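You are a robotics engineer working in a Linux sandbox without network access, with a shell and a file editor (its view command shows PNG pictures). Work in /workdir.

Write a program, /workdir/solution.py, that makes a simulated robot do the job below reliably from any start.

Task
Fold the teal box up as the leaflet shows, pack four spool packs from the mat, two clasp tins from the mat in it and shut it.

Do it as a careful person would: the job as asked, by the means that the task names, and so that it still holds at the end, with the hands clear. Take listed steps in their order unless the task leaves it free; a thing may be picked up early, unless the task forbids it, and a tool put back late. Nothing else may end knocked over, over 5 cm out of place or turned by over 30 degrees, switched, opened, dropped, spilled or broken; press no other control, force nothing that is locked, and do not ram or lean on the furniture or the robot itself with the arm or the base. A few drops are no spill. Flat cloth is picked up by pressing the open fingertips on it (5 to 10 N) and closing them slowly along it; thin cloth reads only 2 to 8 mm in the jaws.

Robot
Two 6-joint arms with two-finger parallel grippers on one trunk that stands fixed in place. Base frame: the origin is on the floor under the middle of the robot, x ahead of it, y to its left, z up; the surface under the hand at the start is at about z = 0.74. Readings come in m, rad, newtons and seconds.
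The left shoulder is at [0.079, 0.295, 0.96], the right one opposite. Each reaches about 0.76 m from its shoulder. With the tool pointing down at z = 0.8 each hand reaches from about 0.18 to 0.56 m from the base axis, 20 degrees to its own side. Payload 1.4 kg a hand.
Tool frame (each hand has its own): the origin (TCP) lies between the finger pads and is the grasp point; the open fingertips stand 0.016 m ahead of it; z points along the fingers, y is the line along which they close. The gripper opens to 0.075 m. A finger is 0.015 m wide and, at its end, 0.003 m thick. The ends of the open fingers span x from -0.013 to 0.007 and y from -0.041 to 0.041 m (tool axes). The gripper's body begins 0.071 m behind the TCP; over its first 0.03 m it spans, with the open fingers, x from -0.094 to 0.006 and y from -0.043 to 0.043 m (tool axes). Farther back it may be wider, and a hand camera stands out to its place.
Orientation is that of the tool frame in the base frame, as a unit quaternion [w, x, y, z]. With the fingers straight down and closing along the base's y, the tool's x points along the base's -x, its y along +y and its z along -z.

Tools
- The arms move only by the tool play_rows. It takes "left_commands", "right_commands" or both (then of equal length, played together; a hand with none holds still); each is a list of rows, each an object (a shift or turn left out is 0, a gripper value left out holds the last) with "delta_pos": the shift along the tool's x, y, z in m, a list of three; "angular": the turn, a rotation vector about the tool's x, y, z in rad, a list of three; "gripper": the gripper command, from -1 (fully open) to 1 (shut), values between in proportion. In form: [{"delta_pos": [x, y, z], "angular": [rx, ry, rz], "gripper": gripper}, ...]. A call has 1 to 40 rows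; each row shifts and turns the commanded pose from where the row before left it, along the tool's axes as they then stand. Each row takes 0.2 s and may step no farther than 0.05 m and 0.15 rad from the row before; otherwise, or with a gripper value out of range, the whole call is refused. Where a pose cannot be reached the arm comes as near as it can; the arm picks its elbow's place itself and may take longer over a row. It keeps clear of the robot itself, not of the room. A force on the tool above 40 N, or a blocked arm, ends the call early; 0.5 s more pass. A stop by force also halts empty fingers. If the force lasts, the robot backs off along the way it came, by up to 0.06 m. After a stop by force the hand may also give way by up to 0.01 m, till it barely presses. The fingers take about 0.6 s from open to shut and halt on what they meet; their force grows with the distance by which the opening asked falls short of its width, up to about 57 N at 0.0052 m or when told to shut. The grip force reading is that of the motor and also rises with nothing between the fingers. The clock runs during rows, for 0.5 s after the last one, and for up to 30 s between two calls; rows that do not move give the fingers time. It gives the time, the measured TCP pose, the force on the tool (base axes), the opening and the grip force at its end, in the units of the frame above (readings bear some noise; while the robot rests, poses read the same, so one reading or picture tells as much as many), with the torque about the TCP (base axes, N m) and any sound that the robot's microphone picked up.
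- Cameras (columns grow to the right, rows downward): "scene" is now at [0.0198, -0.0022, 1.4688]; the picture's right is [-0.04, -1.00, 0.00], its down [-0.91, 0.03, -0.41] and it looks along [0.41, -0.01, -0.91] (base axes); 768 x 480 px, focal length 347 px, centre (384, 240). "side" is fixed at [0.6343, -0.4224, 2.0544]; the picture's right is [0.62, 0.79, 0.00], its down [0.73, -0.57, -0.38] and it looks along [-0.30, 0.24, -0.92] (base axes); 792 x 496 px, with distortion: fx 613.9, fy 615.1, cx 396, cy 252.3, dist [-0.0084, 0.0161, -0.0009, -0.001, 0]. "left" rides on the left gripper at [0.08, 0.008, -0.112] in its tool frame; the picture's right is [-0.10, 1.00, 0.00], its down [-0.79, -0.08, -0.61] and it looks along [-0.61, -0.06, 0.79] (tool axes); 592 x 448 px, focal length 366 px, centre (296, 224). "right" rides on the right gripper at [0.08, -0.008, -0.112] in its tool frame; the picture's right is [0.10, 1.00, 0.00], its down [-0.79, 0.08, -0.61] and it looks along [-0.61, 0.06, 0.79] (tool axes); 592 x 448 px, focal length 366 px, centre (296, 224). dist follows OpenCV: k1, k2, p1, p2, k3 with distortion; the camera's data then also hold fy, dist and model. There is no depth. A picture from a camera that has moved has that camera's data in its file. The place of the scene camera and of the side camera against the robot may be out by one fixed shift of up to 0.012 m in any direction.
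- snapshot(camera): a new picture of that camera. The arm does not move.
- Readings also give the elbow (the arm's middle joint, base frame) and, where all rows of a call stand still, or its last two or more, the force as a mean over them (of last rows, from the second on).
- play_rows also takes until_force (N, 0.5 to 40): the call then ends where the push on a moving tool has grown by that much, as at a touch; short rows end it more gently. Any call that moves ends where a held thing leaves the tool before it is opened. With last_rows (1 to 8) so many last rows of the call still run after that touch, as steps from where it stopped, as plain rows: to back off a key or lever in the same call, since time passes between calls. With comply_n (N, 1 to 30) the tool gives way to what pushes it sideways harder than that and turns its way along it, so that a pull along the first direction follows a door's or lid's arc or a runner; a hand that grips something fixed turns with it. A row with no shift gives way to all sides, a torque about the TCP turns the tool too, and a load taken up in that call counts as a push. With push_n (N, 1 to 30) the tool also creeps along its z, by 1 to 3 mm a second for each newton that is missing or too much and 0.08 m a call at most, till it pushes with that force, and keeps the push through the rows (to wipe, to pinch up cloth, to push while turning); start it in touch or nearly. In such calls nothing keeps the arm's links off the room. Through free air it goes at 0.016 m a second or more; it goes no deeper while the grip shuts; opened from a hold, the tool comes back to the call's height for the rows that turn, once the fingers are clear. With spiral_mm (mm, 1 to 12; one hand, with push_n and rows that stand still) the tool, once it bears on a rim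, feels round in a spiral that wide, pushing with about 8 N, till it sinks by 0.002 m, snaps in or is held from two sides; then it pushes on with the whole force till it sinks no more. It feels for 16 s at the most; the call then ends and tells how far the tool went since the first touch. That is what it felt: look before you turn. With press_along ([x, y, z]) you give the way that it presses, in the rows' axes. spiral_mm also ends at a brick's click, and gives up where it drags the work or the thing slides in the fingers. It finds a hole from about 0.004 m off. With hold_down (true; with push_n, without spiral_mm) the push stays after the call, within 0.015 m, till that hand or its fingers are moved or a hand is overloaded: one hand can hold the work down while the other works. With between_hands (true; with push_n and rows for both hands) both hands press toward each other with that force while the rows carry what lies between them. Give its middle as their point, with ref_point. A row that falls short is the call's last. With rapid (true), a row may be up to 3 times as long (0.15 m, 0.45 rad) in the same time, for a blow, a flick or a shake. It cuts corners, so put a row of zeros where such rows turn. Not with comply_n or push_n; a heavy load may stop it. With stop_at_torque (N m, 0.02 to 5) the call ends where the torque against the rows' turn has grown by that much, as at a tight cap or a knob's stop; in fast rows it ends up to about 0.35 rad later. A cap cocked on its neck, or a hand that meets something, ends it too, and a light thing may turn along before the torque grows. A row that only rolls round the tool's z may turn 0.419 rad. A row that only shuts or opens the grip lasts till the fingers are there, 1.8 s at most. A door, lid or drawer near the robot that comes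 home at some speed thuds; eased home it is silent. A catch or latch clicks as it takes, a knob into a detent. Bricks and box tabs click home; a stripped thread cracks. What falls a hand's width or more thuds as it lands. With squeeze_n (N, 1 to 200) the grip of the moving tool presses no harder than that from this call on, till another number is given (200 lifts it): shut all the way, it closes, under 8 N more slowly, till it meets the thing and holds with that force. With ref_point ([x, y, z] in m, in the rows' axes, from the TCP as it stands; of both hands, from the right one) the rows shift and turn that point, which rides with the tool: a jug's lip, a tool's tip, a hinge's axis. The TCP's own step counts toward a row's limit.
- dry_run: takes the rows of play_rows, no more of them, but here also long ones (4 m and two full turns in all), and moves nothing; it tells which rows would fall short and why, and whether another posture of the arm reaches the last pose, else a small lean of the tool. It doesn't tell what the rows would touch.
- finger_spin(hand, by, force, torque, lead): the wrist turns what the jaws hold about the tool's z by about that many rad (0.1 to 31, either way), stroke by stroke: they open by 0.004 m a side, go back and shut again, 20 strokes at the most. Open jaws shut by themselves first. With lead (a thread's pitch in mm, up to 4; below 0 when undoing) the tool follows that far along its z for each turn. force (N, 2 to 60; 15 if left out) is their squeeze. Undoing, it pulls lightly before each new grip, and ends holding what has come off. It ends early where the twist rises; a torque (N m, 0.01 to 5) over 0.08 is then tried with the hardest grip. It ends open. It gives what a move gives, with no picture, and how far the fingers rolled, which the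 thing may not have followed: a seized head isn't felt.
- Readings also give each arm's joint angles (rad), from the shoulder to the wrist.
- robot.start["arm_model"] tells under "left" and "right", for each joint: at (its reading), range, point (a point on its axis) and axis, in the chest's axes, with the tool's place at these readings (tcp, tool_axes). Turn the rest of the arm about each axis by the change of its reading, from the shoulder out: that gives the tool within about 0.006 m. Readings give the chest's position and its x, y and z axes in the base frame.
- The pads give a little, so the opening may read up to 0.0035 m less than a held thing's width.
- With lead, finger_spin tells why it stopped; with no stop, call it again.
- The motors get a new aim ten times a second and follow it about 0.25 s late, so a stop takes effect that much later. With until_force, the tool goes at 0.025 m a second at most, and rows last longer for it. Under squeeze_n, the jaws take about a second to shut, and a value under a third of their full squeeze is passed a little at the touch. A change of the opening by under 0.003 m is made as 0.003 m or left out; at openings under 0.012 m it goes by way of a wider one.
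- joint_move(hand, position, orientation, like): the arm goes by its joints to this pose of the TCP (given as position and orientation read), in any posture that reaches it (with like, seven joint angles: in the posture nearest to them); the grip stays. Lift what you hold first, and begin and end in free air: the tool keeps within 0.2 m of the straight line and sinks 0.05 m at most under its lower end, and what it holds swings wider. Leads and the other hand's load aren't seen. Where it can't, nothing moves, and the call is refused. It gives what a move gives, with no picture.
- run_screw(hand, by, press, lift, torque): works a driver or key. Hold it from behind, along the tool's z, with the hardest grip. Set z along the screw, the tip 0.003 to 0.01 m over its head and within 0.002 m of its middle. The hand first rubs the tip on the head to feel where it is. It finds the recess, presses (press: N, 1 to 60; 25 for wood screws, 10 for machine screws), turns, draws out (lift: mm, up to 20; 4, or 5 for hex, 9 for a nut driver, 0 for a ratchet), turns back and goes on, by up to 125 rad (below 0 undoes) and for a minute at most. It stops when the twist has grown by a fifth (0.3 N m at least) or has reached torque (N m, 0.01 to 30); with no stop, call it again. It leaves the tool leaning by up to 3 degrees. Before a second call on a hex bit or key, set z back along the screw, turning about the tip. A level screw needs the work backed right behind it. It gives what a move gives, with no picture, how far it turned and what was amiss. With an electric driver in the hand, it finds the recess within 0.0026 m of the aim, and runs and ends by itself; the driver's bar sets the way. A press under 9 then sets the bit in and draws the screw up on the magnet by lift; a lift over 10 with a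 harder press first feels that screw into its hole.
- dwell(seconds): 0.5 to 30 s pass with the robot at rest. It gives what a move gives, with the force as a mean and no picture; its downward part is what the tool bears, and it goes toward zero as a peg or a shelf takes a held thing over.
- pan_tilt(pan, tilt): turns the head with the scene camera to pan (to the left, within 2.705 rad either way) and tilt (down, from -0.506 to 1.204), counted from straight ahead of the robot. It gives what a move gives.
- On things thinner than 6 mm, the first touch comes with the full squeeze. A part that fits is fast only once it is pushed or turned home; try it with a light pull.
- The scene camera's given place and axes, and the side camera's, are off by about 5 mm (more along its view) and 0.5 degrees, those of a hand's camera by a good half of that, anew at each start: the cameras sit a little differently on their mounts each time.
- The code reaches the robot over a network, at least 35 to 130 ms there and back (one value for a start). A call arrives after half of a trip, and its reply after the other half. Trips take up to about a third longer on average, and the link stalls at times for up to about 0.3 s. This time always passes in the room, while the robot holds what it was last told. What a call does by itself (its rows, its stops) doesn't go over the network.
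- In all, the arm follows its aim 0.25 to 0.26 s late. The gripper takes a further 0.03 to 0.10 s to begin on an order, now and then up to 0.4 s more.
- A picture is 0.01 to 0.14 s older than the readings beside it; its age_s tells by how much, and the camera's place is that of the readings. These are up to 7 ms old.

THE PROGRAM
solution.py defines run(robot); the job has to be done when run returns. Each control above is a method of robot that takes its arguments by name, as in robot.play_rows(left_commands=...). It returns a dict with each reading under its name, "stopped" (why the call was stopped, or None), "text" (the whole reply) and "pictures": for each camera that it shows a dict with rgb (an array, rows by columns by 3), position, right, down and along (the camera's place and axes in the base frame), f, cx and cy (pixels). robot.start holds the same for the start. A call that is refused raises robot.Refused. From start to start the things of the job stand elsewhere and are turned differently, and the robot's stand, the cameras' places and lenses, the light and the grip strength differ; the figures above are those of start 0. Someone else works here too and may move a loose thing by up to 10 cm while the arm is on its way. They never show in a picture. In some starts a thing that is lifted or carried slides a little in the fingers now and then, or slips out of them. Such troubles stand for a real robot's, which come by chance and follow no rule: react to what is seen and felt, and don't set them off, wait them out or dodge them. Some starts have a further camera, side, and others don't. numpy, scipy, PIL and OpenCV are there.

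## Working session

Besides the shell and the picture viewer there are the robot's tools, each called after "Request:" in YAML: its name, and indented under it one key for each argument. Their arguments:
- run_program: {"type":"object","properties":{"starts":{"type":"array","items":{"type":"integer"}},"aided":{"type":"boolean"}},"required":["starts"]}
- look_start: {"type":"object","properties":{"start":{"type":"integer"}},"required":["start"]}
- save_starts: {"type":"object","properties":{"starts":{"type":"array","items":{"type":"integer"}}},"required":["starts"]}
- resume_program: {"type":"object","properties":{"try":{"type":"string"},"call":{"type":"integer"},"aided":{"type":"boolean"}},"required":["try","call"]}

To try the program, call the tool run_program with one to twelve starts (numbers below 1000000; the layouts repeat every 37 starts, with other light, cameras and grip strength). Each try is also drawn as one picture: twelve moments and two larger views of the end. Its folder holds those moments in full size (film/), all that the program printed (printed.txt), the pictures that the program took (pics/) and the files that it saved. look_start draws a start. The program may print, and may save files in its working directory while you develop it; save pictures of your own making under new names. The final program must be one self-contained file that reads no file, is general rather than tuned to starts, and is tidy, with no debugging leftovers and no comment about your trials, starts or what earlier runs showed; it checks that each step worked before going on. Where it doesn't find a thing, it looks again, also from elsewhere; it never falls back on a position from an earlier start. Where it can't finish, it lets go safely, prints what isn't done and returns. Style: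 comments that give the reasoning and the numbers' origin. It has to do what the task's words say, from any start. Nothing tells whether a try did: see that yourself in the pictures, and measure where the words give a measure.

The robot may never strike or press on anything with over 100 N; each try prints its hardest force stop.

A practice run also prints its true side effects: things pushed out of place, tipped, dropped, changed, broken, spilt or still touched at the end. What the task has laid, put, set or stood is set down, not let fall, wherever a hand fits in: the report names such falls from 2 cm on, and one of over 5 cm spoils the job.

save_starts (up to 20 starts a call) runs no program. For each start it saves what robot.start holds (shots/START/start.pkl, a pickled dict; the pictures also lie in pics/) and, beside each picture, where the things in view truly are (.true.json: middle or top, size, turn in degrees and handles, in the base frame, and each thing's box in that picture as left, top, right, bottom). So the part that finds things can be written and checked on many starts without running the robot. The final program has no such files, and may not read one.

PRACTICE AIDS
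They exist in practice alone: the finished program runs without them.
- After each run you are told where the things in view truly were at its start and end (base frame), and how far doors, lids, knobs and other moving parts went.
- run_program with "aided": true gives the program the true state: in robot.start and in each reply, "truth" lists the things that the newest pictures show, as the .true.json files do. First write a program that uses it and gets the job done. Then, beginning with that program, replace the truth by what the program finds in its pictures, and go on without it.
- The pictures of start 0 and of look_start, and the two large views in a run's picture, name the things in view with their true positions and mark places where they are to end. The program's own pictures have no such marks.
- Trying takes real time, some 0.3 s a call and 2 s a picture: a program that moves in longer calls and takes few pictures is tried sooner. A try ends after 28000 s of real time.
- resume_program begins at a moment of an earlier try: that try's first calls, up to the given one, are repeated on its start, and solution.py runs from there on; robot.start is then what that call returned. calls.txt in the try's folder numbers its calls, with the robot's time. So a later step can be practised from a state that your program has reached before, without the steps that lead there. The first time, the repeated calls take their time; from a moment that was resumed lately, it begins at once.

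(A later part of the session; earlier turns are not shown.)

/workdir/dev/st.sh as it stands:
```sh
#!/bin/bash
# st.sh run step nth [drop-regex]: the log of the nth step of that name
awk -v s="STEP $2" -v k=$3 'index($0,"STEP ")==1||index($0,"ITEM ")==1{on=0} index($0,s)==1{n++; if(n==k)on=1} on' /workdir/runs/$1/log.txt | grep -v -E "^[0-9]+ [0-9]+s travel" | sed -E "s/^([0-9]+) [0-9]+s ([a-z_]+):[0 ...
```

```bash
cd /workdir; grep -H KEY runs/108_*/log.txt | sed 's/runs.108_start//; s/.log.txt:KEY//' | tr '\n' ';'; echo; grep -E "STEP|LOOK|STAGE|PRINT" runs/108_start49/log.txt | cut -c1-150 | head -24;  W=150 dev/st.sh 108_start49 "near wall" 2 "xx"
```

```text
47 3547 False;49 3493 False;51 2420 False;54 3354 True;55 2269 False;58 3437 False;60 3269 False;63 3485 False;64 3078 True;69 2672 False;71 3186 True;72 3495 True;
STAGE survey
STAGE calibrate
38 LOOK [417 -187 -21]  | err [0 0 0]  | items 6 0 ov 0.98 8s/170s
75 LOOK [417 -187 -21]  | err [-0 -0 0]  | items 6 0 ov 0.98 4s/300s
STAGE raise_sides
STEP drag m=4.06 s=1.13 r+1,0 [445 -215 -21] 
85 LOOK [449 -217 -21]  | err [0 -0 -0]  | items 6 0 ov 0.98 6s/323s
STEP near wall m=1.50 s=1.00 r-1,15 nW=16
96 LOOK [446 -216 -21] nW=18 | err [0 -0 0]  | items 6 0 ov 0.98 9s/359s
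STEP near wall m=2.42 s=0.65 r-1,0 nW=89 nfe=-8 nbe=-8
107 LOOK [452 -222 -22] nW=111 nfe=2 nbe=-5 | err [1 -1 -1] nW=50 nbe=-6 | items 6 0 ov 0.98 8s/402s
STEP carry m=0.20 s=0.17 r+1,0 [340 -440 16] 
116 LOOK [418 -299 -23] nW=103 nfe=2 nbe=-21 | err [-53 -63 2] nW=55 nbe=-21 | items 6 0 ov 0.86 6s/427s
STEP far wall m=1.40 s=0.45 r+1,0 fW=16
PRINT far wall: the box seems to have been moved
124 LOOK [468 -236 -25] nW=105 nfe=2 nbe=-22 | err [-2 1 0] nW=57 nbe=-22 | items 6 0 ov 0.99 8s/445s
STEP carry m=0.31 s=0.28 r-1,0 [340 -415 8] 
132 LOOK [438 -260 -25] nW=108 nfe=2 nbe=-15 | err [-14 -16 -4] nW=60 nbe=-14 | items 6 0 ov 0.94 9s/473s
STEP carry m=0.56 s=0.53 r+1,0 [340 -440 16] 
PRINT carry: the box seems to have been moved
141 LOOK [448 -242 -21] nW=109 nfe=2 nbe=-18 | err [-3 1 -0] nW=61 nbe=-17 | items 6 0 ov 0.99 7s/496s
STEP far wall m=2.41 s=0.29 r-1,-12 fW=16
151 LOOK [449 -243 -21] fW=7 nW=111 nfe=2 nbe=-18 | err [-4 1 1] fW=6 nW=63 nbe=-17 | items 6 0 ov 0.98 8s/534s
STEP carry m=0.89 s=0.86 r+1,0 [340 -340 16] 
STEP near wall m=2.42 s=0.65 r-1,0 nW=89 nfe=-8 nbe=-8
100 erect R(-126 0 10) e(-2 0 -0) g67.0/0 F(-0 1 3) [450 -213 -21] nW=19
101 erect R(-126 -0 3) e(-5 -0 2) g66.8/0 F(-5 -2 8) [450 -213 -21] nW=19
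102 erect R(-94 -2 35) e(2 -2 2) g4.6/8 F(-7 -4 5) [459 -220 -22] nW=79
103 overbend R(-78 -4 35) e(4 -4 2) g4.4/6 F(-6 -4 6) [459 -220 -22] nW=107
104 overbend R(-95 4 82) e(2 4 3) g40.3/0 F(1 -1 -4) [455 -219 -21] nW=61
107 LOOK [452 -222 -22] nW=111 nfe=2 nbe=-5 | err [1 -1 -1] nW=50 nbe=-6 
```

```bash
cd /workdir; D="fW|nW|ffe|nfe|fbe|nbe|FW|wt|iw"; W=150 dev/st.sh 108_start64 "lid" 2 $D | grep -v -E "^   (est|true)"; awk '/STAGE shut/{on=1} on' runs/108_start64/log.txt | tail -52 | sed -E "s/ ($D)=[0-9-]+//g" | cut -c1-170 | grep -v -E "^   (est|true)"
```

```text
STEP lid m=4.15 s=1.10 r+1,22/l-1,25 BW=89 lid=92 fl=87
750 stand_back_wall L(-2 90 32) e(-2 2 1) g0.0/37 F(-5 6 4) [470 -103 7] BW=88 lid=51 fl=46 fg=88 ng=88
753 stand_back_wall R(-14 -150 43) e(-4 3 -3) g0.0/40 F(-0 -1 2) [470 -103 7] BW=49 lid=51 fl=46 fg=88 ng=88
754 stand_back_wall R(-12 -75 63) e(-2 -2 -2) g0.0/40 F(6 -6 3) [470 -103 7] BW=90 lid=51 fl=46 fg=88 ng=88
755 stand_back_wall L(0 218 80) e(0 3 -1) g0.0/38 F(7 -2 -4) [470 -96 6] BW=90 lid=72 fl=46 fg=88 ng=88
758 tuck_lid L(-2 76 175) e(-2 -1 -0) g49.8/0 F(-9 10 -4) [470 -96 6] BW=90 lid=72 fl=46 fg=88 ng=88
759 tuck_lid L(-0 57 138) e(-0 0 -2) g49.8/0 F(0 1 2) [470 -95 6] BW=90 lid=72 fl=46 fg=88 ng=88
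760 tuck_lid L(0 64 122) e(-0 6 -7) g36.0/0 F(9 -10 0) [470 -95 6] BW=90 lid=72 fl=46 fg=88 ng=88
761 tuck_lid R(-12 -91 35) e(-2 1 -0) g0.0/40 F(2 -1 3) [470 -95 6] BW=85 lid=71 fl=46 fg=88 ng=88
762 tuck_lid L(-3 66 110) e(-3 12 -14) g33.1/1 F(8 -6 -1) R(-11 -88 35) e(-1 3 -0) g0.0/40 F(0 -2 3) [470 -98 6] BW=86 lid=76 fl=54 fg=88 ng=88
763 tuck_lid L(-1 67 100) e(-3 17 -20) g30.4/1 F(8 -3 -1) R(-12 -89 34) e(-2 2 -1) g0.0/40 F(-0 -2 3) [471 -100 6] BW=86 lid=78 fl=73 fg=88 ng=88
764 tuck_lid L(12 61 106) e(10 14 -6) g27.8/2 F(0 5 6) R(-10 -91 34) e(-0 0 -1) g0.0/40 F(-0 -4 4) [475 -103 4] BW=86 lid=78 fl=74 fg=88 ng=88
765 tuck_lid L(13 63 98) e(17 14 -1) g27.8/2 F(1 6 6) R(-10 -92 34) e(-0 -1 -1) g0.0/40 F(-0 -5 4) [476 -103 4] BW=86 lid=80 fl=71 fg=88 ng=88
766 tuck_lid L(12 64 92) e(22 12 7) g24.9/1 F(4 8 7) R(-11 -93 34) e(-1 -2 -2) g0.0/40 F(-0 -4 3) [476 -104 4] BW=87 lid=82 fl=68 fg=88 ng=88
767 tuck_lid L(9 64 81) e(21 10 6) g22.1/1 F(2 7 -2) R(-11 -95 33) e(-1 -4 -2) g0.0/40 F(-0 -3 4) [474 -106 5] BW=87 lid=82 fl=52 fg=88 ng=88
768 tuck_lid L(7 62 77) e(19 5 11) g22.1/1 F(-2 7 3) R(-11 -95 33) e(-1 -4 -2) g0.0/41 F(-0 -3 3) [474 -107 5] BW=87 lid=82 fl=43 fg=88 ng=88
769 tuck_lid L(-13 74 61) e(-1 -2 1) g47.3/0 F(-6 7 2) R(-12 -86 35) e(-2 5 -1) g0.0/40 F(-1 -2 3) [469 -99 6] BW=90 lid=86 fl=41 fg=88 ng=88
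770 tuck_lid L(-10 75 60) e(-2 -4 9) g47.3/0 F(-0 -2 11) R(-12 -85 35) e(-2 6 -1) g0.0/40 F(-2 -3 4) [469 -98 6] BW=90 lid=86 fl=40 fg=88 ng=88
771 tuck_lid L(-11 75 59) e(-6 -7 14) g47.4/0 F(-3 -2 14) R(-12 -85 35) e(-2 6 -1) g0.0/40 F(-2 -3 2) [469 -98 6] BW=90 lid=86 fl=42 fg=88 ng=88
772 tuck_lid lag79/19 L(-10 75 59) e(-8 -11 16) g47.5/1 F(-2 -2 18) R(-12 -85 35) e(-2 6 -1) g0.0/40 F(-1 -2 4) [469 -98 6] BW=90 lid=86 fl=43 fg=88 n
773 tuck_lid lag79/19 L(-11 75 58) e(-9 -11 16) g47.5/2 F(-3 -1 17) [469 -98 6] BW=90 lid=86 fl=42 fg=88 ng=88
774 tuck_lid L(-6 81 81) e(-4 -5 -2) g47.3/0 F(-0 -1 -5) [470 -97 6] BW=90 lid=86 fl=44 fg=88 ng=88
775 tuck_lid R(-11 -125 119) e(-1 1 -2) g0.0/40 F(-0 1 -5) [470 -97 6] BW=90 lid=79 fl=44 fg=88 ng=88
780 LOOK [467 -107 5] BW=50 lid=52 fl=44 fg=89 ng=89 | err [0 -0 -1] BW=-40 
790 2217s travel:1068<come:1248 L(-1 161 193) e(-1 -6 3) g49.6/0 F(1 0 -3) 
792 2220s tuck_lid:2064<stroke:2091 L(-1 75 176) e(-1 -1 0) g49.6/0 F(-9 10 -3) [469 -91 5] BW=90 lid=72 fl=46 fg=88 ng=88
793 2222s tuck_lid:2065<stroke:2091 L(-1 55 144) e(-1 -2 3) g49.6/0 F(1 0 4) [469 -91 5] BW=90 lid=72 fl=46 fg=88 ng=88
794 2224s tuck_lid:2066<stroke:2091 L(-1 66 118) e(-1 8 -8) g35.7/0 F(9 -9 0) [469 -91 5] BW=90 lid=72 fl=46 fg=88 ng=88
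795 2227s tuck_lid:2067<stroke:2091 R(-14 -91 34) e(-4 1 -1) g0.0/40 F(-3 -1 3) [469 -91 5] BW=85 lid=72 fl=46 fg=88 ng=88
796 2228s tuck_lid:2073<stroke:2091 L(-2 68 108) e(-2 14 -15) g32.9/0 F(9 -6 -0) R(-13 -86 34) e(-3 5 -1) g0.0/40 F(-1 -2 3) [470 -92 5] BW=86 lid=76 fl=56 fg=88 ng=88
797 2230s tuck_lid:2073<stroke:2091 L(1 66 102) e(-1 18 -18) g30.1/1 F(7 -2 -1) R(-12 -89 34) e(-2 2 -1) g0.0/40 F(-2 -2 4) [472 -94 4] BW=86 lid=77 fl=76 fg=88 ng=88
798 2231s tuck_lid:2073<stroke:2091 L(14 60 112) e(13 13 -1) g27.3/1 F(1 6 6) R(-11 -91 34) e(-1 0 -1) g0.0/40 F(-3 -4 5) [475 -97 2] BW=86 lid=76 fl=70 fg=88 ng=88
799 2232s tuck_lid:2073<stroke:2091 L(14 64 99) e(20 15 2) g27.3/1 F(1 5 5) R(-12 -91 34) e(-2 -0 -2) g0.0/40 F(-4 -4 4) [475 -98 2] BW=86 lid=81 fl=70 fg=88 ng=88
800 2234s tuck_lid:2073<stroke:2091 L(12 64 91) e(24 12 8) g27.3/2 F(3 8 6) R(-12 -92 33) e(-2 -1 -2) g0.0/40 F(-3 -5 4) [475 -98 2] BW=87 lid=83 fl=66 fg=88 ng=88
801 2235s tuck_lid:2073<stroke:2091 L(11 64 81) e(23 9 8) g24.4/1 F(2 7 -1) R(-12 -93 33) e(-2 -2 -2) g0.0/40 F(-2 -4 4) [474 -100 3] BW=87 lid=87 fl=48 fg=88 ng=88
802 2236s tuck_lid:2073<stroke:2091 L(10 62 77) e(22 4 12) g21.6/0 F(0 7 1) R(-12 -94 33) e(-2 -2 -2) g0.0/40 F(-3 -4 4) [474 -101 3] BW=87 lid=87 fl=38 fg=88 ng=88
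803 2238s tuck_lid:2075<stroke:2091 L(-7 73 62) e(5 -3 4) g46.8/0 F(-4 5 4) R(-12 -86 34) e(-2 5 -1) g0.0/40 F(-1 -2 3) [470 -94 4] BW=90 lid=86 fl=42 fg=88 ng=88
804 2239s tuck_lid:2075<stroke:2091 L(-7 73 61) e(3 -7 12) g46.8/0 F(-0 -3 12) R(-12 -85 34) e(-2 6 -1) g0.0/40 F(-2 -3 4) [470 -94 4] BW=90 lid=86 fl=43 fg=88 ng=88
805 2240s tuck_lid:2075<stroke:2091 lag64/15 L(-7 73 60) e(1 -11 17) g46.9/0 F(1 -2 16) R(-12 -85 34) e(-2 6 -1) g0.0/39 F(-2 -4 2) [470 -94 4] BW=90 lid=86 fl=45 fg=88 n
806 2242s tuck_lid:2075<stroke:2091 lag84/21 L(-6 72 60) e(0 -15 20) g46.9/1 F(-1 -3 18) R(-12 -85 34) e(-2 6 -1) g0.0/40 F(-2 -3 3) [470 -94 4] BW=90 lid=86 fl=45 fg=88 
807 2248s tuck_lid:2076<stroke:2091 lag83/21 L(-6 74 59) e(-0 -14 18) g46.8/1 F(-2 -3 18) [470 -94 4] BW=90 lid=86 fl=43 fg=88 ng=88
808 2252s tuck_lid:2078<stroke:2091 L(-8 85 80) e(-2 -2 -0) g46.8/0 F(-1 -0 -5) [471 -91 4] BW=90 lid=86 fl=42 fg=88 ng=88
809 2255s tuck_lid:2079<stroke:2091 R(-11 -125 119) e(-1 -0 -2) g0.0/40 F(0 1 -5) [471 -91 4] BW=90 lid=79 fl=42 fg=88 ng=88
810 2260s travel:1068<park:1076 R(-274 -386 259) e(-0 -1 -1) g0.0/40 F(2 1 -4) 
812 2267s travel:1068<park:1076 L(-152 583 260) e(4 3 4) g46.8/0 F(5 2 1) 
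814 LOOK [467 -101 3] BW=50 lid=51 fl=43 fg=89 ng=89 | err [-0 -0 -1] BW=-40 | items 0 6 ov 0.96 17s/3093s
STEP carry m=5.51 s=1.15 r-1,0 [422 -90 0] 
815 2278s travel:1068<come:1248 lag62/17 R(-71 4 122) e(25 4 46) g36.6/0 F(0 -9 23) 
PRINT carry: the box seems to have been moved
818 2281s back_off:1092<perform:2305 R(-67 18 120) e(4 12 -1) g74.1/0 F(1 -6 18) [412 11 -6 T3] BW=61 lid=61 fl=50 fg=86 ng=86
819 2283s back_off:1092<perform:2305 R(-94 2 131) e(-19 -1 -40) g74.5/1 F(-6 -5 -1) [411 11 -6 T2] BW=60 lid=60 fl=50 fg=86 ng=86
820 2284s back_off:1092<perform:2305 R(-91 4 174) e(-15 3 -57) g74.5/0 F(-8 -6 -3) [411 11 -6 T2] BW=54 lid=56 fl=50 fg=86 ng=86
821 2292s travel:1068<park:1076 R(-247 -398 270) e(14 2 11) g74.5/0 F(5 -5 4) 
823 LOOK [406 2 -6] BW=53 lid=52 fl=46 fg=89 ng=89 | err [-1 0 -0] lid=-4 fl=-3 fg=3 ng=3 | items 0 6 ov 0.96 9s/3129s
STEP carry m=4.37 s=1.15 r-1,0 [407 -40 0] 
824 2302s travel:1068<come:1248 lag60/17 R(-75 33 125) e(22 33 48) g36.4/0 F(-2 -8 15) 
826 2306s carry:1969<perform:2301 lag100/25 R(-86 47 110) e(11 47 77) g0.0/4 F(-2 -6 29) [347 150 -5 T5] BW=60 lid=62 fl=52 fg=85 ng=85
827 2307s carry:1970<perform:2301 R(-85 -44 45) e(7 8 11) g0.0/0 F(-0 -0 1) [347 150 -5 T6] BW=57 lid=58 fl=52 fg=85 ng=85
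828 2310s carry:1971<perform:2301 R(-89 -54 82) e(3 -3 0) g31.0/0 F(-0 0 -4) [347 150 -5 T6] BW=53 lid=55 fl=51 fg=85 ng=85
829 2317s travel:1068<park:1076 R(-176 -476 260) e(1 -0 0) g31.0/0 F(5 -5 3) 
831 LOOK [342 141 -3] BW=54 lid=59 fl=46 fg=89 ng=89 | err [-2 1 2] lid=4 fl=-5 fg=4 ng=4 | items 0 6 ov 0.95 11s/3165s
STEP carry m=1.44 s=0.99 l+1,22 [392 -165 0] 
832 2330s travel:1068<come:1248 L(-95 -1 79) e(2 -1 3) g36.7/0 F(-0 0 5) 
835    ! None thud, thud, thud, thud
835 2334s carry:1969<perform:2301 L(-99 0 31) e(-2 0 -2) g0.0/18 F(-1 1 3) [244 272 107] BW=53 lid=72 fl=95 fg=85 ng=85
836 2341s carry:1970<perform:2301 L(-34 -308 36) e(-3 0 2) g0.0/18 F(-6 10 0) [244 272 107] BW=53 lid=72 fl=95 fg=85 ng=85
837 2343s carry:1971<perform:2301 L(-31 -309 81) e(-1 -0 -0) g31.0/0 F(2 0 -3) [244 272 107] BW=53 lid=72 fl=95 fg=85 ng=85
838 2351s travel:1068<park:1076 L(-130 623 255) e(2 2 -2) g31.0/0 F(5 5 3) 
PRINT Not done: the box is not to be seen.
STEPS nW9 nW25 nW60 c nW60 c nW60 c nW85 c fW14 fW33 fW87 nbe92 c nfe88 ffe89 c fbe92 c wt30 c FW52 c iw97 t c ng9 ng23 c fg9 fg22 fg90 c ng86 c fl3 fl5 fl22 fl65 c BW33 
```

```bash
cd /workdir; wc -l src/*; cat src/p0* src/p1* src/p2*
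```

```text
   108 src/p0_head.py
   335 src/p1_arm.py
    96 src/p2_box.py
   243 src/p3_view.py
    93 src/p4_items.py
   319 src/p5_bench.py
   298 src/p6_plan.py
   612 src/p7_fold.py
   184 src/p8_pack.py
   174 src/p9_main.py
  2462 total
"""Fold the teal mailer box, pack it from the mat and shut it.

The arms are soft, their readings are some degrees off and the card springs
back, so the program works like this:

1. The flat blank, whose outline is known, serves as the target on which the
   head camera and both arms are calibrated.
2. Every fold is bent past its angle, by as much as the crease springs back.
3. After every stroke a hinged model of the box is fitted to a new picture; the
   next stroke is chosen by what that shows.
4. Before each step the box is slid to where the arms can do it best.

Lengths are in m, forces in N, joint angles in rad, all other angles in degrees.
"""
from collections import Counter, namedtuple
from itertools import product

import cv2
import numpy as np
from scipy.optimize import least_squares
from scipy.spatial import cKDTree
from scipy.spatial.distance import cdist
from scipy.spatial.transform import Rotation

X, Y, UP = np.eye(3)
TABLE = 0.74  # height of the table top
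SIDES = ('left', 'right')
NO_PUSH = np.zeros(6)


class Setback(Exception):
    """A stroke did not go as planned; look again and try anew."""


class GiveUp(Exception):
    """The job cannot be finished."""


# ------------------------------------------------------------------- geometry

def spin(vector):
    """Matrix of a rotation vector (rad)."""
    return cv2.Rodrigues(np.asarray(vector, float))[0]


def turn(axis, angle):
    """Matrix of a turn about a unit axis."""
    return spin(axis * np.radians(angle))


def rotvec(R):
    return Rotation.from_matrix(R).as_rotvec()


def cross(a, b):
    """Cross product of two plain vectors (much quicker than numpy's)."""
    return np.array([a[1] * b[2] - a[2] * b[1], a[2] * b[0] - a[0] * b[2], a[0] * b[1] - a[1] * b[0]])


def ray(angle):
    """Unit vector in a plane."""
    return np.array([np.cos(np.radians(angle)), np.sin(np.radians(angle))])


def bearing(vector):
    return np.degrees(np.arctan2(vector[1], vector[0]))


def upright(x, lean=0):
    """Fingers down, the tool's x along the level vector x; lean tips the hand toward its camera."""
    return np.array([x, cross(-UP, x), -UP]).T @ turn(Y, -lean)


def wrench(force, torque=(0, 0, 0)):
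    return np.r_[force, torque]


# Where the middle between the fingertips' ends is to be, how the tool stands, the
# opening asked for (None: as before) and the wrench that the tips are to give.
Aim = namedtuple('Aim', 'p R gap push', defaults=(None, NO_PUSH))


def shifted(aim, shift):
    return aim._replace(p=aim.p + shift)


def raised(aim, height):
    return shifted(aim, UP * height)


class Frame:
    """A place on the table: origin on its top, turned about the vertical."""

    def __init__(self, x, y, yaw):
        self.origin, self.R = np.array([x, y, TABLE]), turn(UP, yaw)

    def place(self, points):
        return self.origin + np.asarray(points) @ self.R.T

    def local(self, points):
        return (points - self.origin) @ self.R

    def outward(self, aim):
        return Aim(self.place(aim.p), self.R @ aim.R, aim.gap, (aim.push.reshape(2, 3) @ self.R.T).ravel())

    def inward(self, aim):
        return Aim(self.local(aim.p), self.R.T @ aim.R, aim.gap)


# ----------------------------------------------------------------------- arms

# Link lengths and ranges are those of robot.start["arm_model"]. Its third joint is
# locked; the other six are counted so that both arms have the same formulas.
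SHOULDER = {'left': np.array([0.06, 0.3, 0.96]), 'right': np.array([0.06, -0.3, 0.96])}
UPPER_ARM, FOREARM, WRIST = 0.264, np.array([0.245, 0, 0.06]), 0.074
TCP_FROM_WRIST = np.array([0.044, 0, 0.1663])  # in tool axes
Q_LOW = np.array([-2.58, -1.535, -1.535, -1.535, -1.535, -2.059])
Q_HIGH = np.array([2.58, 2.059, 1.483, 1.535, 1.535, 2.059])
ELBOW_LIMIT = -0.92  # straighter than this, small offsets throw the hand about
TIP = 0.016  # the fingers' ends stand this far ahead of the TCP
WIDE = 0.075  # the jaws' full opening
BODY_FRONT = 0.164
# Out of the head camera's view of the table, high above everything on it.
PARKED = {'left': np.array([0.7, 0.1, 0, 1.4, 0, 0]), 'right': np.array([-0.9, 0.1, 0, 1.4, 0, 0])}

# How the joints answer, identified from commanded against read angles and from hand
# pictures: each is a spring (N m/rad) that stops short by a friction band (rad), which
# grows with its load. Unseen by the motors, the links sag and flex (rad/N m) and have play.
STIFFNESS = np.array([80, 80, 80, 10, 10, 10.])
BAND, BAND_PER_LOAD, DROOP = np.array([0.007, 0.007, 0.006, 0.018, 0.0165, 0.014]), 0.0022, 0.0005
SAG = np.array([0, 0.0015, 0.0005, 0.009, 0.009, 0])
FLEX = np.array([0, 0, 0.001, 0.008, 0.010, 0.010])
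PLAY = np.array([0.003, 0.0005, 0, 0.001, 0.001, 0])
LINK_WEIGHTS = np.array([1.2, 0.9, 0.45, 0.4, 0.7]) * 9.8

# The hand cameras' nominal mounts in the tool frame, as the task gives them.
LENS_AXES = {'left': spin([-0.4966, -0.5472, 1.6017]), 'right': spin([-0.5334, -0.4836, 1.4156])}
LENS_PLACE = {'left': np.array([0.08, 0.0078, -0.1115]), 'right': np.array([0.08, -0.0078, -0.1115])}


def forward(side, q):
    """TCP, tool axes, and each joint's place and axis, for one posture or an array of them."""
    def swung(a, b, angle):
        c, s = np.cos(angle)[..., None], np.sin(angle)[..., None]
        return a * c + b * s, b * c - a * s

    out, across = swung(X, Y, q[..., 0])
    (z2, _), (z3, x3), (z4, x4) = (swung(UP, out, q[..., 1:k].sum(axis=-1)) for k in (2, 3, 4))
    x5, y5 = swung(x4, across, q[..., 4])
    y6, z6 = swung(y5, z4, q[..., 5])
    R, none = np.stack([-z6, y6, x5], axis=-1), np.zeros_like(out)
    joints = np.stack([none + SHOULDER[side], out * 0.02, z2 * UPPER_ARM, x3 * FOREARM[0] + z3 * FOREARM[2],
                       x4 * WRIST, none], axis=-2).cumsum(axis=-2)
    axes = np.stack([none + UP, across, across, across, z4, x5], axis=-2)
    return joints[..., 5, :] + R @ TCP_FROM_WRIST, R, joints, axes


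def jacobian(side, q, ahead=0):
    """Of a point that far ahead of the TCP."""
    p, R, joints, axes = forward(side, q)
    levers = (p + R[..., 2] * ahead)[..., None, :] - joints
    return np.concatenate([cross(axes.T, levers.T), axes.T]).T.swapaxes(-1, -2)


def strain(side, q, push):
    """How far beyond a posture the command has to lie for the joints' springs to give a push at the
    fingertips, and what share that is of the lag allowed: at 0.11 m or 0.35 rad an arm counts as blocked."""
    windup = (push[..., None, :] @ jacobian(side, q, TIP))[..., 0, :] * (1 / STIFFNESS + FLEX)
    lag = (jacobian(side, q) @ windup[..., None]).reshape(*q.shape[:-1], 2, 3)
    share = (np.linalg.norm(lag, axis=-1) / (0.088, 0.29)).max(axis=-1)
    return windup / np.maximum(share, 1)[..., None], share


def inverse(side, p, R):
    """Joint angles (elbow up) for any array of TCP poses; NaN where out of reach."""
    w = p - R @ TCP_FROM_WRIST - SHOULDER[side]
    q1 = np.arctan2(w[..., 1], w[..., 0])
    c, s = np.cos(q1), np.sin(q1)
    (yx, yy, yz), (zx, zy, zz) = ((c * R[..., 0, k] + s * R[..., 1, k], c * R[..., 1, k] - s * R[..., 0, k],
                                   R[..., 2, k]) for k in (1, 2))
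    q5 = np.arcsin(np.clip(zy, -1, 1))
    pitch = (np.arctan2(-zz, zx) + np.pi / 2) % (2 * np.pi) - np.pi / 2
    c, s = np.cos(pitch), np.sin(pitch)
    q6 = np.arctan2(s * yx + c * yz, np.cos(q5) * yy - np.sin(q5) * (c * yx - s * yz))
    out, up = np.hypot(w[..., 0], w[..., 1]) - 0.02 - WRIST * c, w[..., 2] + WRIST * s
    span = np.hypot(out, up)
    cosine = (UPPER_ARM ** 2 + span ** 2 - FOREARM @ FOREARM) / (2 * UPPER_ARM * span)
    q2 = np.arctan2(out, up) - np.arccos(np.where(abs(cosine) <= 1, cosine, np.nan))
    fore = np.arctan2(UPPER_ARM * np.cos(q2) - up, out - UPPER_ARM * np.sin(q2)) + np.arctan2(FOREARM[2], FOREARM[0])
    return np.stack([q1, q2, fore - q2, pitch - fore, q5, q6], axis=-1)


def joint_slack(q):
    """How far the nearest joint is from its limit; -1 where out of reach."""
    slack = np.minimum(np.minimum(q - Q_LOW, Q_HIGH - q).min(axis=-1), q[..., 2] - ELBOW_LIMIT)
    return np.nan_to_num(slack, nan=-1)


def gravity(side, q):
    """Torque of the arm's own weight on each joint."""
    _, R, joints, axes = forward(side, q)
    middles = np.vstack([(joints[1:4] + joints[2:5]) / 2, joints[4], joints[4] + R[:, 2] * 0.07])
    torques = np.zeros(6)
    for j in range(1, 6):
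        moment = LINK_WEIGHTS[j - 1:] @ (middles[j - 1:] - joints[j])
        torques[j] = axes[j, 1] * moment[0] - axes[j, 0] * moment[1]
    return torques


def hand_balls(gap):
    """Balls (x, y, z from the fingertips, radius) that fill the hand, by the task's measures."""
    balls = [(x, s * (gap / 2 + 0.002 + 0.01 * k), -0.004 - 0.083 * k, 0.004 + 0.008 * k)
             for s in (-1, 1) for k in np.linspace(0, 1, 5) for x in (0.003, -0.003 - 0.04 * k, -0.009 - 0.075 * k)]
    balls += [(x, y, z, 0.018) for x in (-0.078, -0.044, -0.01) for y in (-0.035, 0, 0.035) for z in (-0.104, -0.135)]
    return np.array(balls + [(0.08, 0, -0.13, 0.024), (0.04, 0, -0.135, 0.014), (-0.044, 0, -0.18, 0.045)])


def hull(gap):
    """Only the outermost balls, for quick checks: both fingers' edges, the body's corners, camera and wrist."""
    return np.array([(x, s * (gap / 2 + y), z, r) for s in (-1, 1) for x, y, z, r in (
        (0, 0.002, -0.004, 0.004), (-0.045, 0.007, -0.046, 0.008), (-0.084, 0.012, -0.087, 0.012))]
        + [(x, y, -0.1, 0.018) for x in (-0.078, -0.01) for y in (-0.04, 0.04)]
        + [(0.08, 0, -0.13, 0.024), (-0.044, 0, -0.18, 0.045)])


def from_body(points):
    """Distance from the robot's own body, as dry_run shows it: a platform ahead of it, and both shoulders."""
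    x, y, z = np.moveaxis(points, -1, 0)
    return np.minimum(np.maximum(x - BODY_FRONT, abs(z - 0.828) - 0.029),
                      np.sqrt((x - 0.06) ** 2 + (abs(y) - 0.3) ** 2 + (z - 0.955) ** 2) - 0.07)


def body_room(side, q, balls):
    """The robot refuses postures in which the hand, as commanded, comes near its body (known to 0.006)."""
    p, R = forward(side, q)[:2]
    centres = (p + R[..., 2] * TIP)[..., None, :] + balls[..., :3] @ R.swapaxes(-1, -2)
    return (from_body(centres) - balls[..., 3]).min(axis=-1) - 0.006


def rod(a, b, radius):
    return np.c_[np.linspace(a, b, 7), np.full(7, radius)]


# Seen from the TCP, and sized to where dry_run keeps the arms apart.
FINGER = np.vstack([rod((0, 0, 0.008), (-0.03, 0, -0.07), 0.008), rod((0, 0, 0.008), (-0.072, 0, -0.08), 0.006),
                    rod((-0.072, 0, -0.09), (-0.016, 0, -0.09), 0.018)])
PALM = np.vstack([rod((-0.044, -0.04, -0.136), (-0.044, 0.04, -0.136), 0.015),
                  rod((-0.044, 0, -0.11), -TCP_FROM_WRIST, 0.025), rod((0.08, 0, -0.115), (0, 0, -0.13), 0.012)])


def arm_balls(side, q, gap):
    """Centres and radii of balls round hand and forearm."""
    p, R, joints, axes = forward(side, q)
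    hand = np.vstack([PALM, FINGER + (0, gap / 2, 0, 0), FINGER - (0, gap / 2, 0, 0)])
    arm = np.vstack([rod(joints[3], joints[4], 0.041), rod(joints[2], joints[3], 0.047), np.r_[joints[3], 0.053],
                     rod(joints[4] - axes[4] * 0.009, joints[4] + axes[4] * 0.065, 0.034)])
    return np.vstack([p + hand[:, :3] @ R.T, arm[:, :3]]), np.r_[hand[:, 3], arm[:, 3]]


def apart(one, other):
    """Room between two sets of balls."""
    return (cdist(one[0], other[0]) - one[1][:, None] - other[1]).min()


class Arm:
    """One arm: where its fingertips truly are, and the rows that bring them to an aim."""

    def __init__(self, side, reply):
        self.side = side
        # Found by calibration: joint offsets, a shift of the hand, turn and shift of its camera.
        self.errors = np.zeros(15)
        self.read(reply)
        self.gap = self.opening
        self.settle()

    def read(self, reply):
        side = self.side
        a, s = reply[side + '_joint angles'], 1 if side == 'right' else -1
        q = np.array([s * a[0], a[1], a[3] - np.pi / 2, a[4], s * (np.pi / 2 - a[5]), s * a[6]])
        self.reading = (np.array(reply[side + '_position']),
                        Rotation.from_quat(np.roll(reply[side + '_orientation'], -1)).as_matrix())
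        self.q, self.opening, self.force = q, reply[side + '_finger_gap'], reply[side + '_wrist_force']

    def settle(self):
        """At the start and after a stop, the commanded pose is the measured one."""
        self.commanded = self.reading
        self.q_wanted, self.q_sent = self.q.copy(), self.q.copy()
        self.heading, self.push = np.zeros(6), NO_PUSH
        self.goal = self.pose()

    def true_angles(self, q, errors=None):
        errors = self.errors if errors is None else errors
        q = q + errors[:6] + SAG * gravity(self.side, q)
        J = jacobian(self.side, q)
        return q + J.T @ np.linalg.solve(J @ J.T + np.eye(6) * 1e-4, wrench(errors[6:9]))

    def tips_at(self, q, errors=None):
        p, R = forward(self.side, self.true_angles(q, errors))[:2]
        return Aim(p + R[:, 2] * TIP, R)

    def links(self):
        """The read angles less what play and flex take: the links trail the motors."""
        lag = self.q_sent - self.q
        return self.q - PLAY * np.tanh(lag / 0.005) - FLEX * STIFFNESS * lag

    def pose(self):
        return self.tips_at(self.links())._replace(gap=self.opening)

    def lens_at(self, q, errors=None):
        """Place and axes of the hand camera."""
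        errors = self.errors if errors is None else errors
        p, R = self.tips_at(q, errors)[:2]
        return (p + R @ (LENS_PLACE[self.side] + errors[12:] - UP * TIP),
                R @ LENS_AXES[self.side] @ spin(errors[9:12]))

    def rough(self, p, R):
        """Joint angles for arrays of fingertip poses, good enough for planning."""
        return inverse(self.side, p - self.errors[6:9] - R[..., 2] * TIP, R) - self.errors[:6] - SAG * 0.5

    def solve(self, aim):
        q = self.rough(aim.p, aim.R)
        if joint_slack(q) < -0.1:
            raise Setback(f'the {self.side} hand cannot reach {aim.p.round(3)}')
        for _ in range(2):
            p, R = self.tips_at(q)[:2]
            miss = wrench(aim.p - p, rotvec(aim.R @ R.T))
            q = q + np.linalg.solve(jacobian(self.side, q + self.errors[:6], TIP), miss)
        return np.clip(q, Q_LOW, Q_HIGH)

    def row(self, q, gap, push):
        """The next row: the wanted angles, plus the friction band, plus the springs' wind-up."""
        side = self.side
        windup = strain(side, self.true_angles(q), push)[0] if push.any() else np.zeros(6)
        self.heading = np.clip(self.heading + (q - self.q_wanted) / 0.003, -1, 1)
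        self.q_wanted, self.gap, self.push = q, gap, push
        weight = gravity(side, q)
        band = (BAND + BAND_PER_LOAD * abs(weight - windup * STIFFNESS)) * self.heading
        if push.any():  # the friction is read as force too, and the sum has to stay well short of the 40 N stop
            friction = np.linalg.solve(jacobian(side, q).T, band * STIFFNESS)[:3]
            band *= next((k for k in (1, 0.8, 0.6, 0.4, 0.2) if np.linalg.norm(push[:3] + friction * k) < 31), 0)
        beyond = band * (1 + FLEX * STIFFNESS) + PLAY * self.heading - DROOP * weight + windup
        self.q_sent = np.clip(q + beyond, Q_LOW, Q_HIGH)
        (p0, R0), (p, R) = self.commanded, forward(side, self.q_sent)[:2]
        shift, twist = R0.T @ (p - p0), rotvec(R0.T @ R)
        excess = max(1, np.linalg.norm(shift) / 0.0495, np.linalg.norm(twist) / 0.148)  # a row's limits
        shift, twist = (shift / excess).round(4), (twist / excess).round(4)
        self.commanded = (p0 + R0 @ shift, R0 @ spin(twist))
        return {'delta_pos': shift.tolist(), 'angular': twist.tolist(),
                'gripper': float(np.clip(1 - 2 * gap / WIDE, -1, 1))}

    def steps(self, aims, speed, turning, closing):
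        """Straight lines through the aims, as one (angles, opening, push) a row."""
        last, steps = self.goal._replace(gap=self.gap, push=self.push), []
        for aim in aims:
            aim = aim._replace(gap=last.gap if aim.gap is None else aim.gap)
            twist = rotvec(last.R.T @ aim.R)
            # A push is built up gently, by 3 N and an eighth of the lag allowed a row at most.
            more = aim.push - last.push
            rows = max(np.linalg.norm(aim.p - last.p) / speed, np.linalg.norm(twist) / turning, 1,
                       abs(aim.gap - last.gap) / closing, np.linalg.norm(more[:3]) / 3,
                       strain(self.side, self.q_wanted, more)[1] * 8)
            for k in np.linspace(0, 1, int(np.ceil(rows - 1e-6)) + 1)[1:]:
                q = self.solve(Aim(last.p + (aim.p - last.p) * k, last.R @ spin(twist * k)))
                steps.append((q, last.gap + (aim.gap - last.gap) * k, last.push + (aim.push - last.push) * k))
            last = aim
        return steps + steps[-1:], last


class Rig:
    """Both arms and the calls that move them."""

    def __init__(self, robot):
        self.robot, self.heard = robot, ''
        self.arms = {side: Arm(side, robot.start) for side in SIDES}

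    def take(self, reply):
        for arm in self.arms.values():
            arm.read(reply)
        self.heard += str(reply.get('heard') or '')

    def play(self, steps, carrying=False, **options):
        """Play each arm's steps together; the shorter list holds its last one."""
        done, count, lost = 0, max(map(len, steps.values())), 0
        while done < count:
            rows = {side + '_commands': [self.arms[side].row(*own[min(k, len(own) - 1)])
                                         for k in range(done, min(count, done + 40))] for side, own in steps.items()}
            reply = self.robot.play_rows(**rows, **options)
            self.take(reply)
            stopped = str(reply['stopped'] or '')
            pushing = any(arm.push.any() for arm in self.arms.values())
            if lost < 3 and ('held thing' in stopped and not carrying or 'blocked' in stopped and pushing):
                # Card that gives way in the jaws is reported like a lost thing, a soft arm that pushes like a
                # blocked one. The stop takes the push off both hands: wind them up again and go on from that row.
                for side, arm in self.arms.items():
                    arm.commanded = arm.reading
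                    steps.setdefault(side, [(arm.q_wanted, arm.gap, arm.push)])
                done = min(count - 1, done + next((int(w) for w in stopped.split() if w.isdigit()), 1))
                count, lost = max(count, done + 3), lost + 1
                continue
            if stopped:
                for arm in self.arms.values():
                    arm.settle()
                raise Setback(stopped)
            short = [key for key in reply if 'out of reach' in key]
            if short:
                for side, arm in self.arms.items():
                    arm.settle()
                    self.sync(side)
                raise Setback(f'{short[0]}: {reply[short[0]]}')
            done += 40

    def go(self, aims, speed=0.015, turning=0.09, closing=0.006, **options):
        """Take each named hand straight through its aims; the rates are per row (0.2 s)."""
        plans = {side: self.arms[side].steps(own, speed, turning, closing) for side, own in aims.items()}
        for side, (_, last) in plans.items():
            self.arms[side].goal = last
        self.play({side: steps for side, (steps, _) in plans.items()}, **options)

    def swing(self, routes, gap=None):
        """Take each named arm by its joints through a list of postures."""
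        steps = {}
        for side, route in routes.items():
            arm = self.arms[side]
            last, steps[side] = arm.q_wanted, []
            for q in route:
                move = np.linalg.norm((jacobian(side, (q + last) / 2) @ (q - last)).reshape(2, 3), axis=1)
                count = int(max(move[0] / 0.025, move[1] / 0.09, abs(q - last).max() / 0.12)) + 2
                steps[side] += [(between, arm.gap if gap is None else gap, NO_PUSH)
                                for between in np.linspace(last, q, count + 1)[1:]]
                last = q
            steps[side].append(steps[side][-1])
            arm.goal = arm.tips_at(last)
        self.play(steps)

    def sync(self, side):
        """Rows are relative, so small errors add up; a joint move sets the command outright."""
        p, R = self.arms[side].commanded
        quaternion = np.roll(Rotation.from_matrix(R).as_quat(), 1)
        try:
            self.take(self.robot.joint_move(hand=side, position=p.tolist(), orientation=quaternion.tolist()))
        except self.robot.Refused:
            pass  # the command stays as the rows left it


# ------------------------------------------------------------------------ box

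# The box's own frame: origin under the middle of its base, x toward the far side wall,
# y toward the front wall. The blank's measures were taken from close hand pictures.
BOARD = 0.003
SIDE_HINGE, FRONT_HINGE, EAR_HINGE, WING_HINGE = 0.0965, 0.0865, 0.083, 0.092
TOP_HINGE, INNER_HINGE, INNER_END = 0.1396, 0.1463, 0.1973
LID_HINGE, FLAP_HINGE = -0.14, -0.303
WALL, WING, FLAP, LID = 0.053, 0.0447, 0.0443, LID_HINGE - FLAP_HINGE
ENDS = {'near': -1, 'far': 1}

# outline: flat corners (x, y); cut: for each edge from that corner on, whether it is a cut edge
Panel = namedtuple('Panel', 'parent hinge outward outline cut')


def make_panels():
    def panel(parent, hinge, outward, corners, mirror=(1, 1)):
        corners = np.array(corners, float)
        return Panel(parent, np.r_[np.multiply(hinge, mirror), BOARD / 2], np.r_[np.multiply(outward, mirror), 0],
                     corners[:, :2] * mirror, corners[:, 2] > 0)

    def strip(parent, y0, y1, half0, half1, cut_end=0, cut_sides=1):
        return panel(parent, (0, y0), (0, np.sign(y1 - y0)),
                     [(half0, y0, cut_sides), (half1, y1, cut_end), (-half1, y1, cut_sides), (-half0, y0, 0)])

    panels = {'base': strip(None, -FRONT_HINGE, FRONT_HINGE, SIDE_HINGE, SIDE_HINGE, cut_sides=0),
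              'front wall': strip('base', FRONT_HINGE, TOP_HINGE, 0.098, 0.098),
              'wall top': strip('front wall', TOP_HINGE, INNER_HINGE, 0.0935, 0.0935),
              'inner wall': strip('wall top', INNER_HINGE, INNER_END, 0.0935, 0.0906, cut_end=1),
              'back wall': strip('base', -FRONT_HINGE, LID_HINGE, SIDE_HINGE, SIDE_HINGE),
              'lid': strip('back wall', LID_HINGE, FLAP_HINGE, 0.093, 0.093, cut_sides=0),
              'flap': strip('lid', FLAP_HINGE, FLAP_HINGE - FLAP, 0.0876, 0.0757, cut_end=1)}
    for end, s in ENDS.items():
        panels[end + ' wall'] = panel('base', (SIDE_HINGE, 0), (1, 0), [
            (SIDE_HINGE, -0.0835, 0), (0.1495, -0.0835, 1), (0.1495, 0.0835, 0), (SIDE_HINGE, 0.0835, 0)], (s, 1))
        for which, t in (('front', 1), ('back', -1)):
            panels[f'{end} {which} ear'] = panel(end + ' wall', (0.12, EAR_HINGE), (0, 1), [
                (0.0995, EAR_HINGE, 1), (0.0995, 0.1424, 1), (0.1375, 0.1424, 1), (0.1475, 0.124, 1),
                (0.1475, EAR_HINGE, 0)], (s, t))
        panels[end + ' wing'] = panel('lid', (WING_HINGE, -0.236), (1, 0), [
            (WING_HINGE, -0.146, 1), (0.101, -0.1474, 1), (0.110, -0.153, 1), (0.1194, -0.164, 1),
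            (0.1367, -0.1946, 1), (0.1367, -0.2778, 1), (WING_HINGE, -0.2954, 0)], (s, 1))
        panels[end + ' tab'] = panel('inner wall', (0.053, INNER_END), (0, 1), [
            (0.0355, INNER_END, 1), (0.038, 0.2002, 1), (0.069, 0.2002, 1), (0.071, INNER_END, 0)], (s, 1))
    return panels


PANELS = make_panels()
HINGED = [name for name in PANELS if name != 'base' and 'tab' not in name]
# A state of the box is a dict: 'x', 'y', 'yaw', and the angle of each hinged panel.
# By itself the front wall springs back to under 60 degrees; it only stands with its inner wall tucked in.
STANDING, TUCKED = 78, {'wall top': 83, 'inner wall': 97}


def frame_of(state):
    return Frame(state['x'], state['y'], state['yaw'])


def folded(state):
    """For each panel, (R, t) that take its flat points to where they are in the box's frame."""
    moves = {None: (np.eye(3), np.zeros(3))}
    for name, panel in PANELS.items():
        R0, t0 = moves[panel.parent]
        R = turn(cross(panel.outward, UP), state.get(name, 0))
        moves[name] = (R0 @ R, t0 + R0 @ (panel.hinge - R @ panel.hinge))
    return moves


def surface_grid(outline, step=0.014):
    """Points along a flat outline and within it."""
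    rim = [np.linspace(a, b, int(np.linalg.norm(b - a) / step) + 1, endpoint=False)
           for a, b in zip(outline, np.roll(outline, -1, axis=0))]
    grid = product(*(np.arange(lo + step, hi, step) for lo, hi in zip(outline.min(axis=0), outline.max(axis=0))))
    contour = outline.astype(np.float32)
    points = np.vstack(rim + [p for p in grid if cv2.pointPolygonTest(contour, p, False) > 0])
    return np.c_[points, np.full(len(points), BOARD / 2)]


FLAT_POINTS = {name: surface_grid(panel.outline) for name, panel in PANELS.items()}


def box_points(state, names=PANELS):
    """Points all over the card, in the box's frame."""
    moves = folded(state)
    return np.vstack([FLAT_POINTS[name] @ moves[name][0].T + moves[name][1] for name in names])


def box_faces(state):
    """For each panel in the base frame: its corners at mid-board, its normal and its cut edges."""
    frame, moves, faces = frame_of(state), folded(state), []
    for name, panel in PANELS.items():
        R, t = moves[name]
        faces.append((frame.place(panel.outline @ R[:, :2].T + R[:, 2] * BOARD / 2 + t), frame.R @ R[:, 2], panel.cut))
    return faces
```

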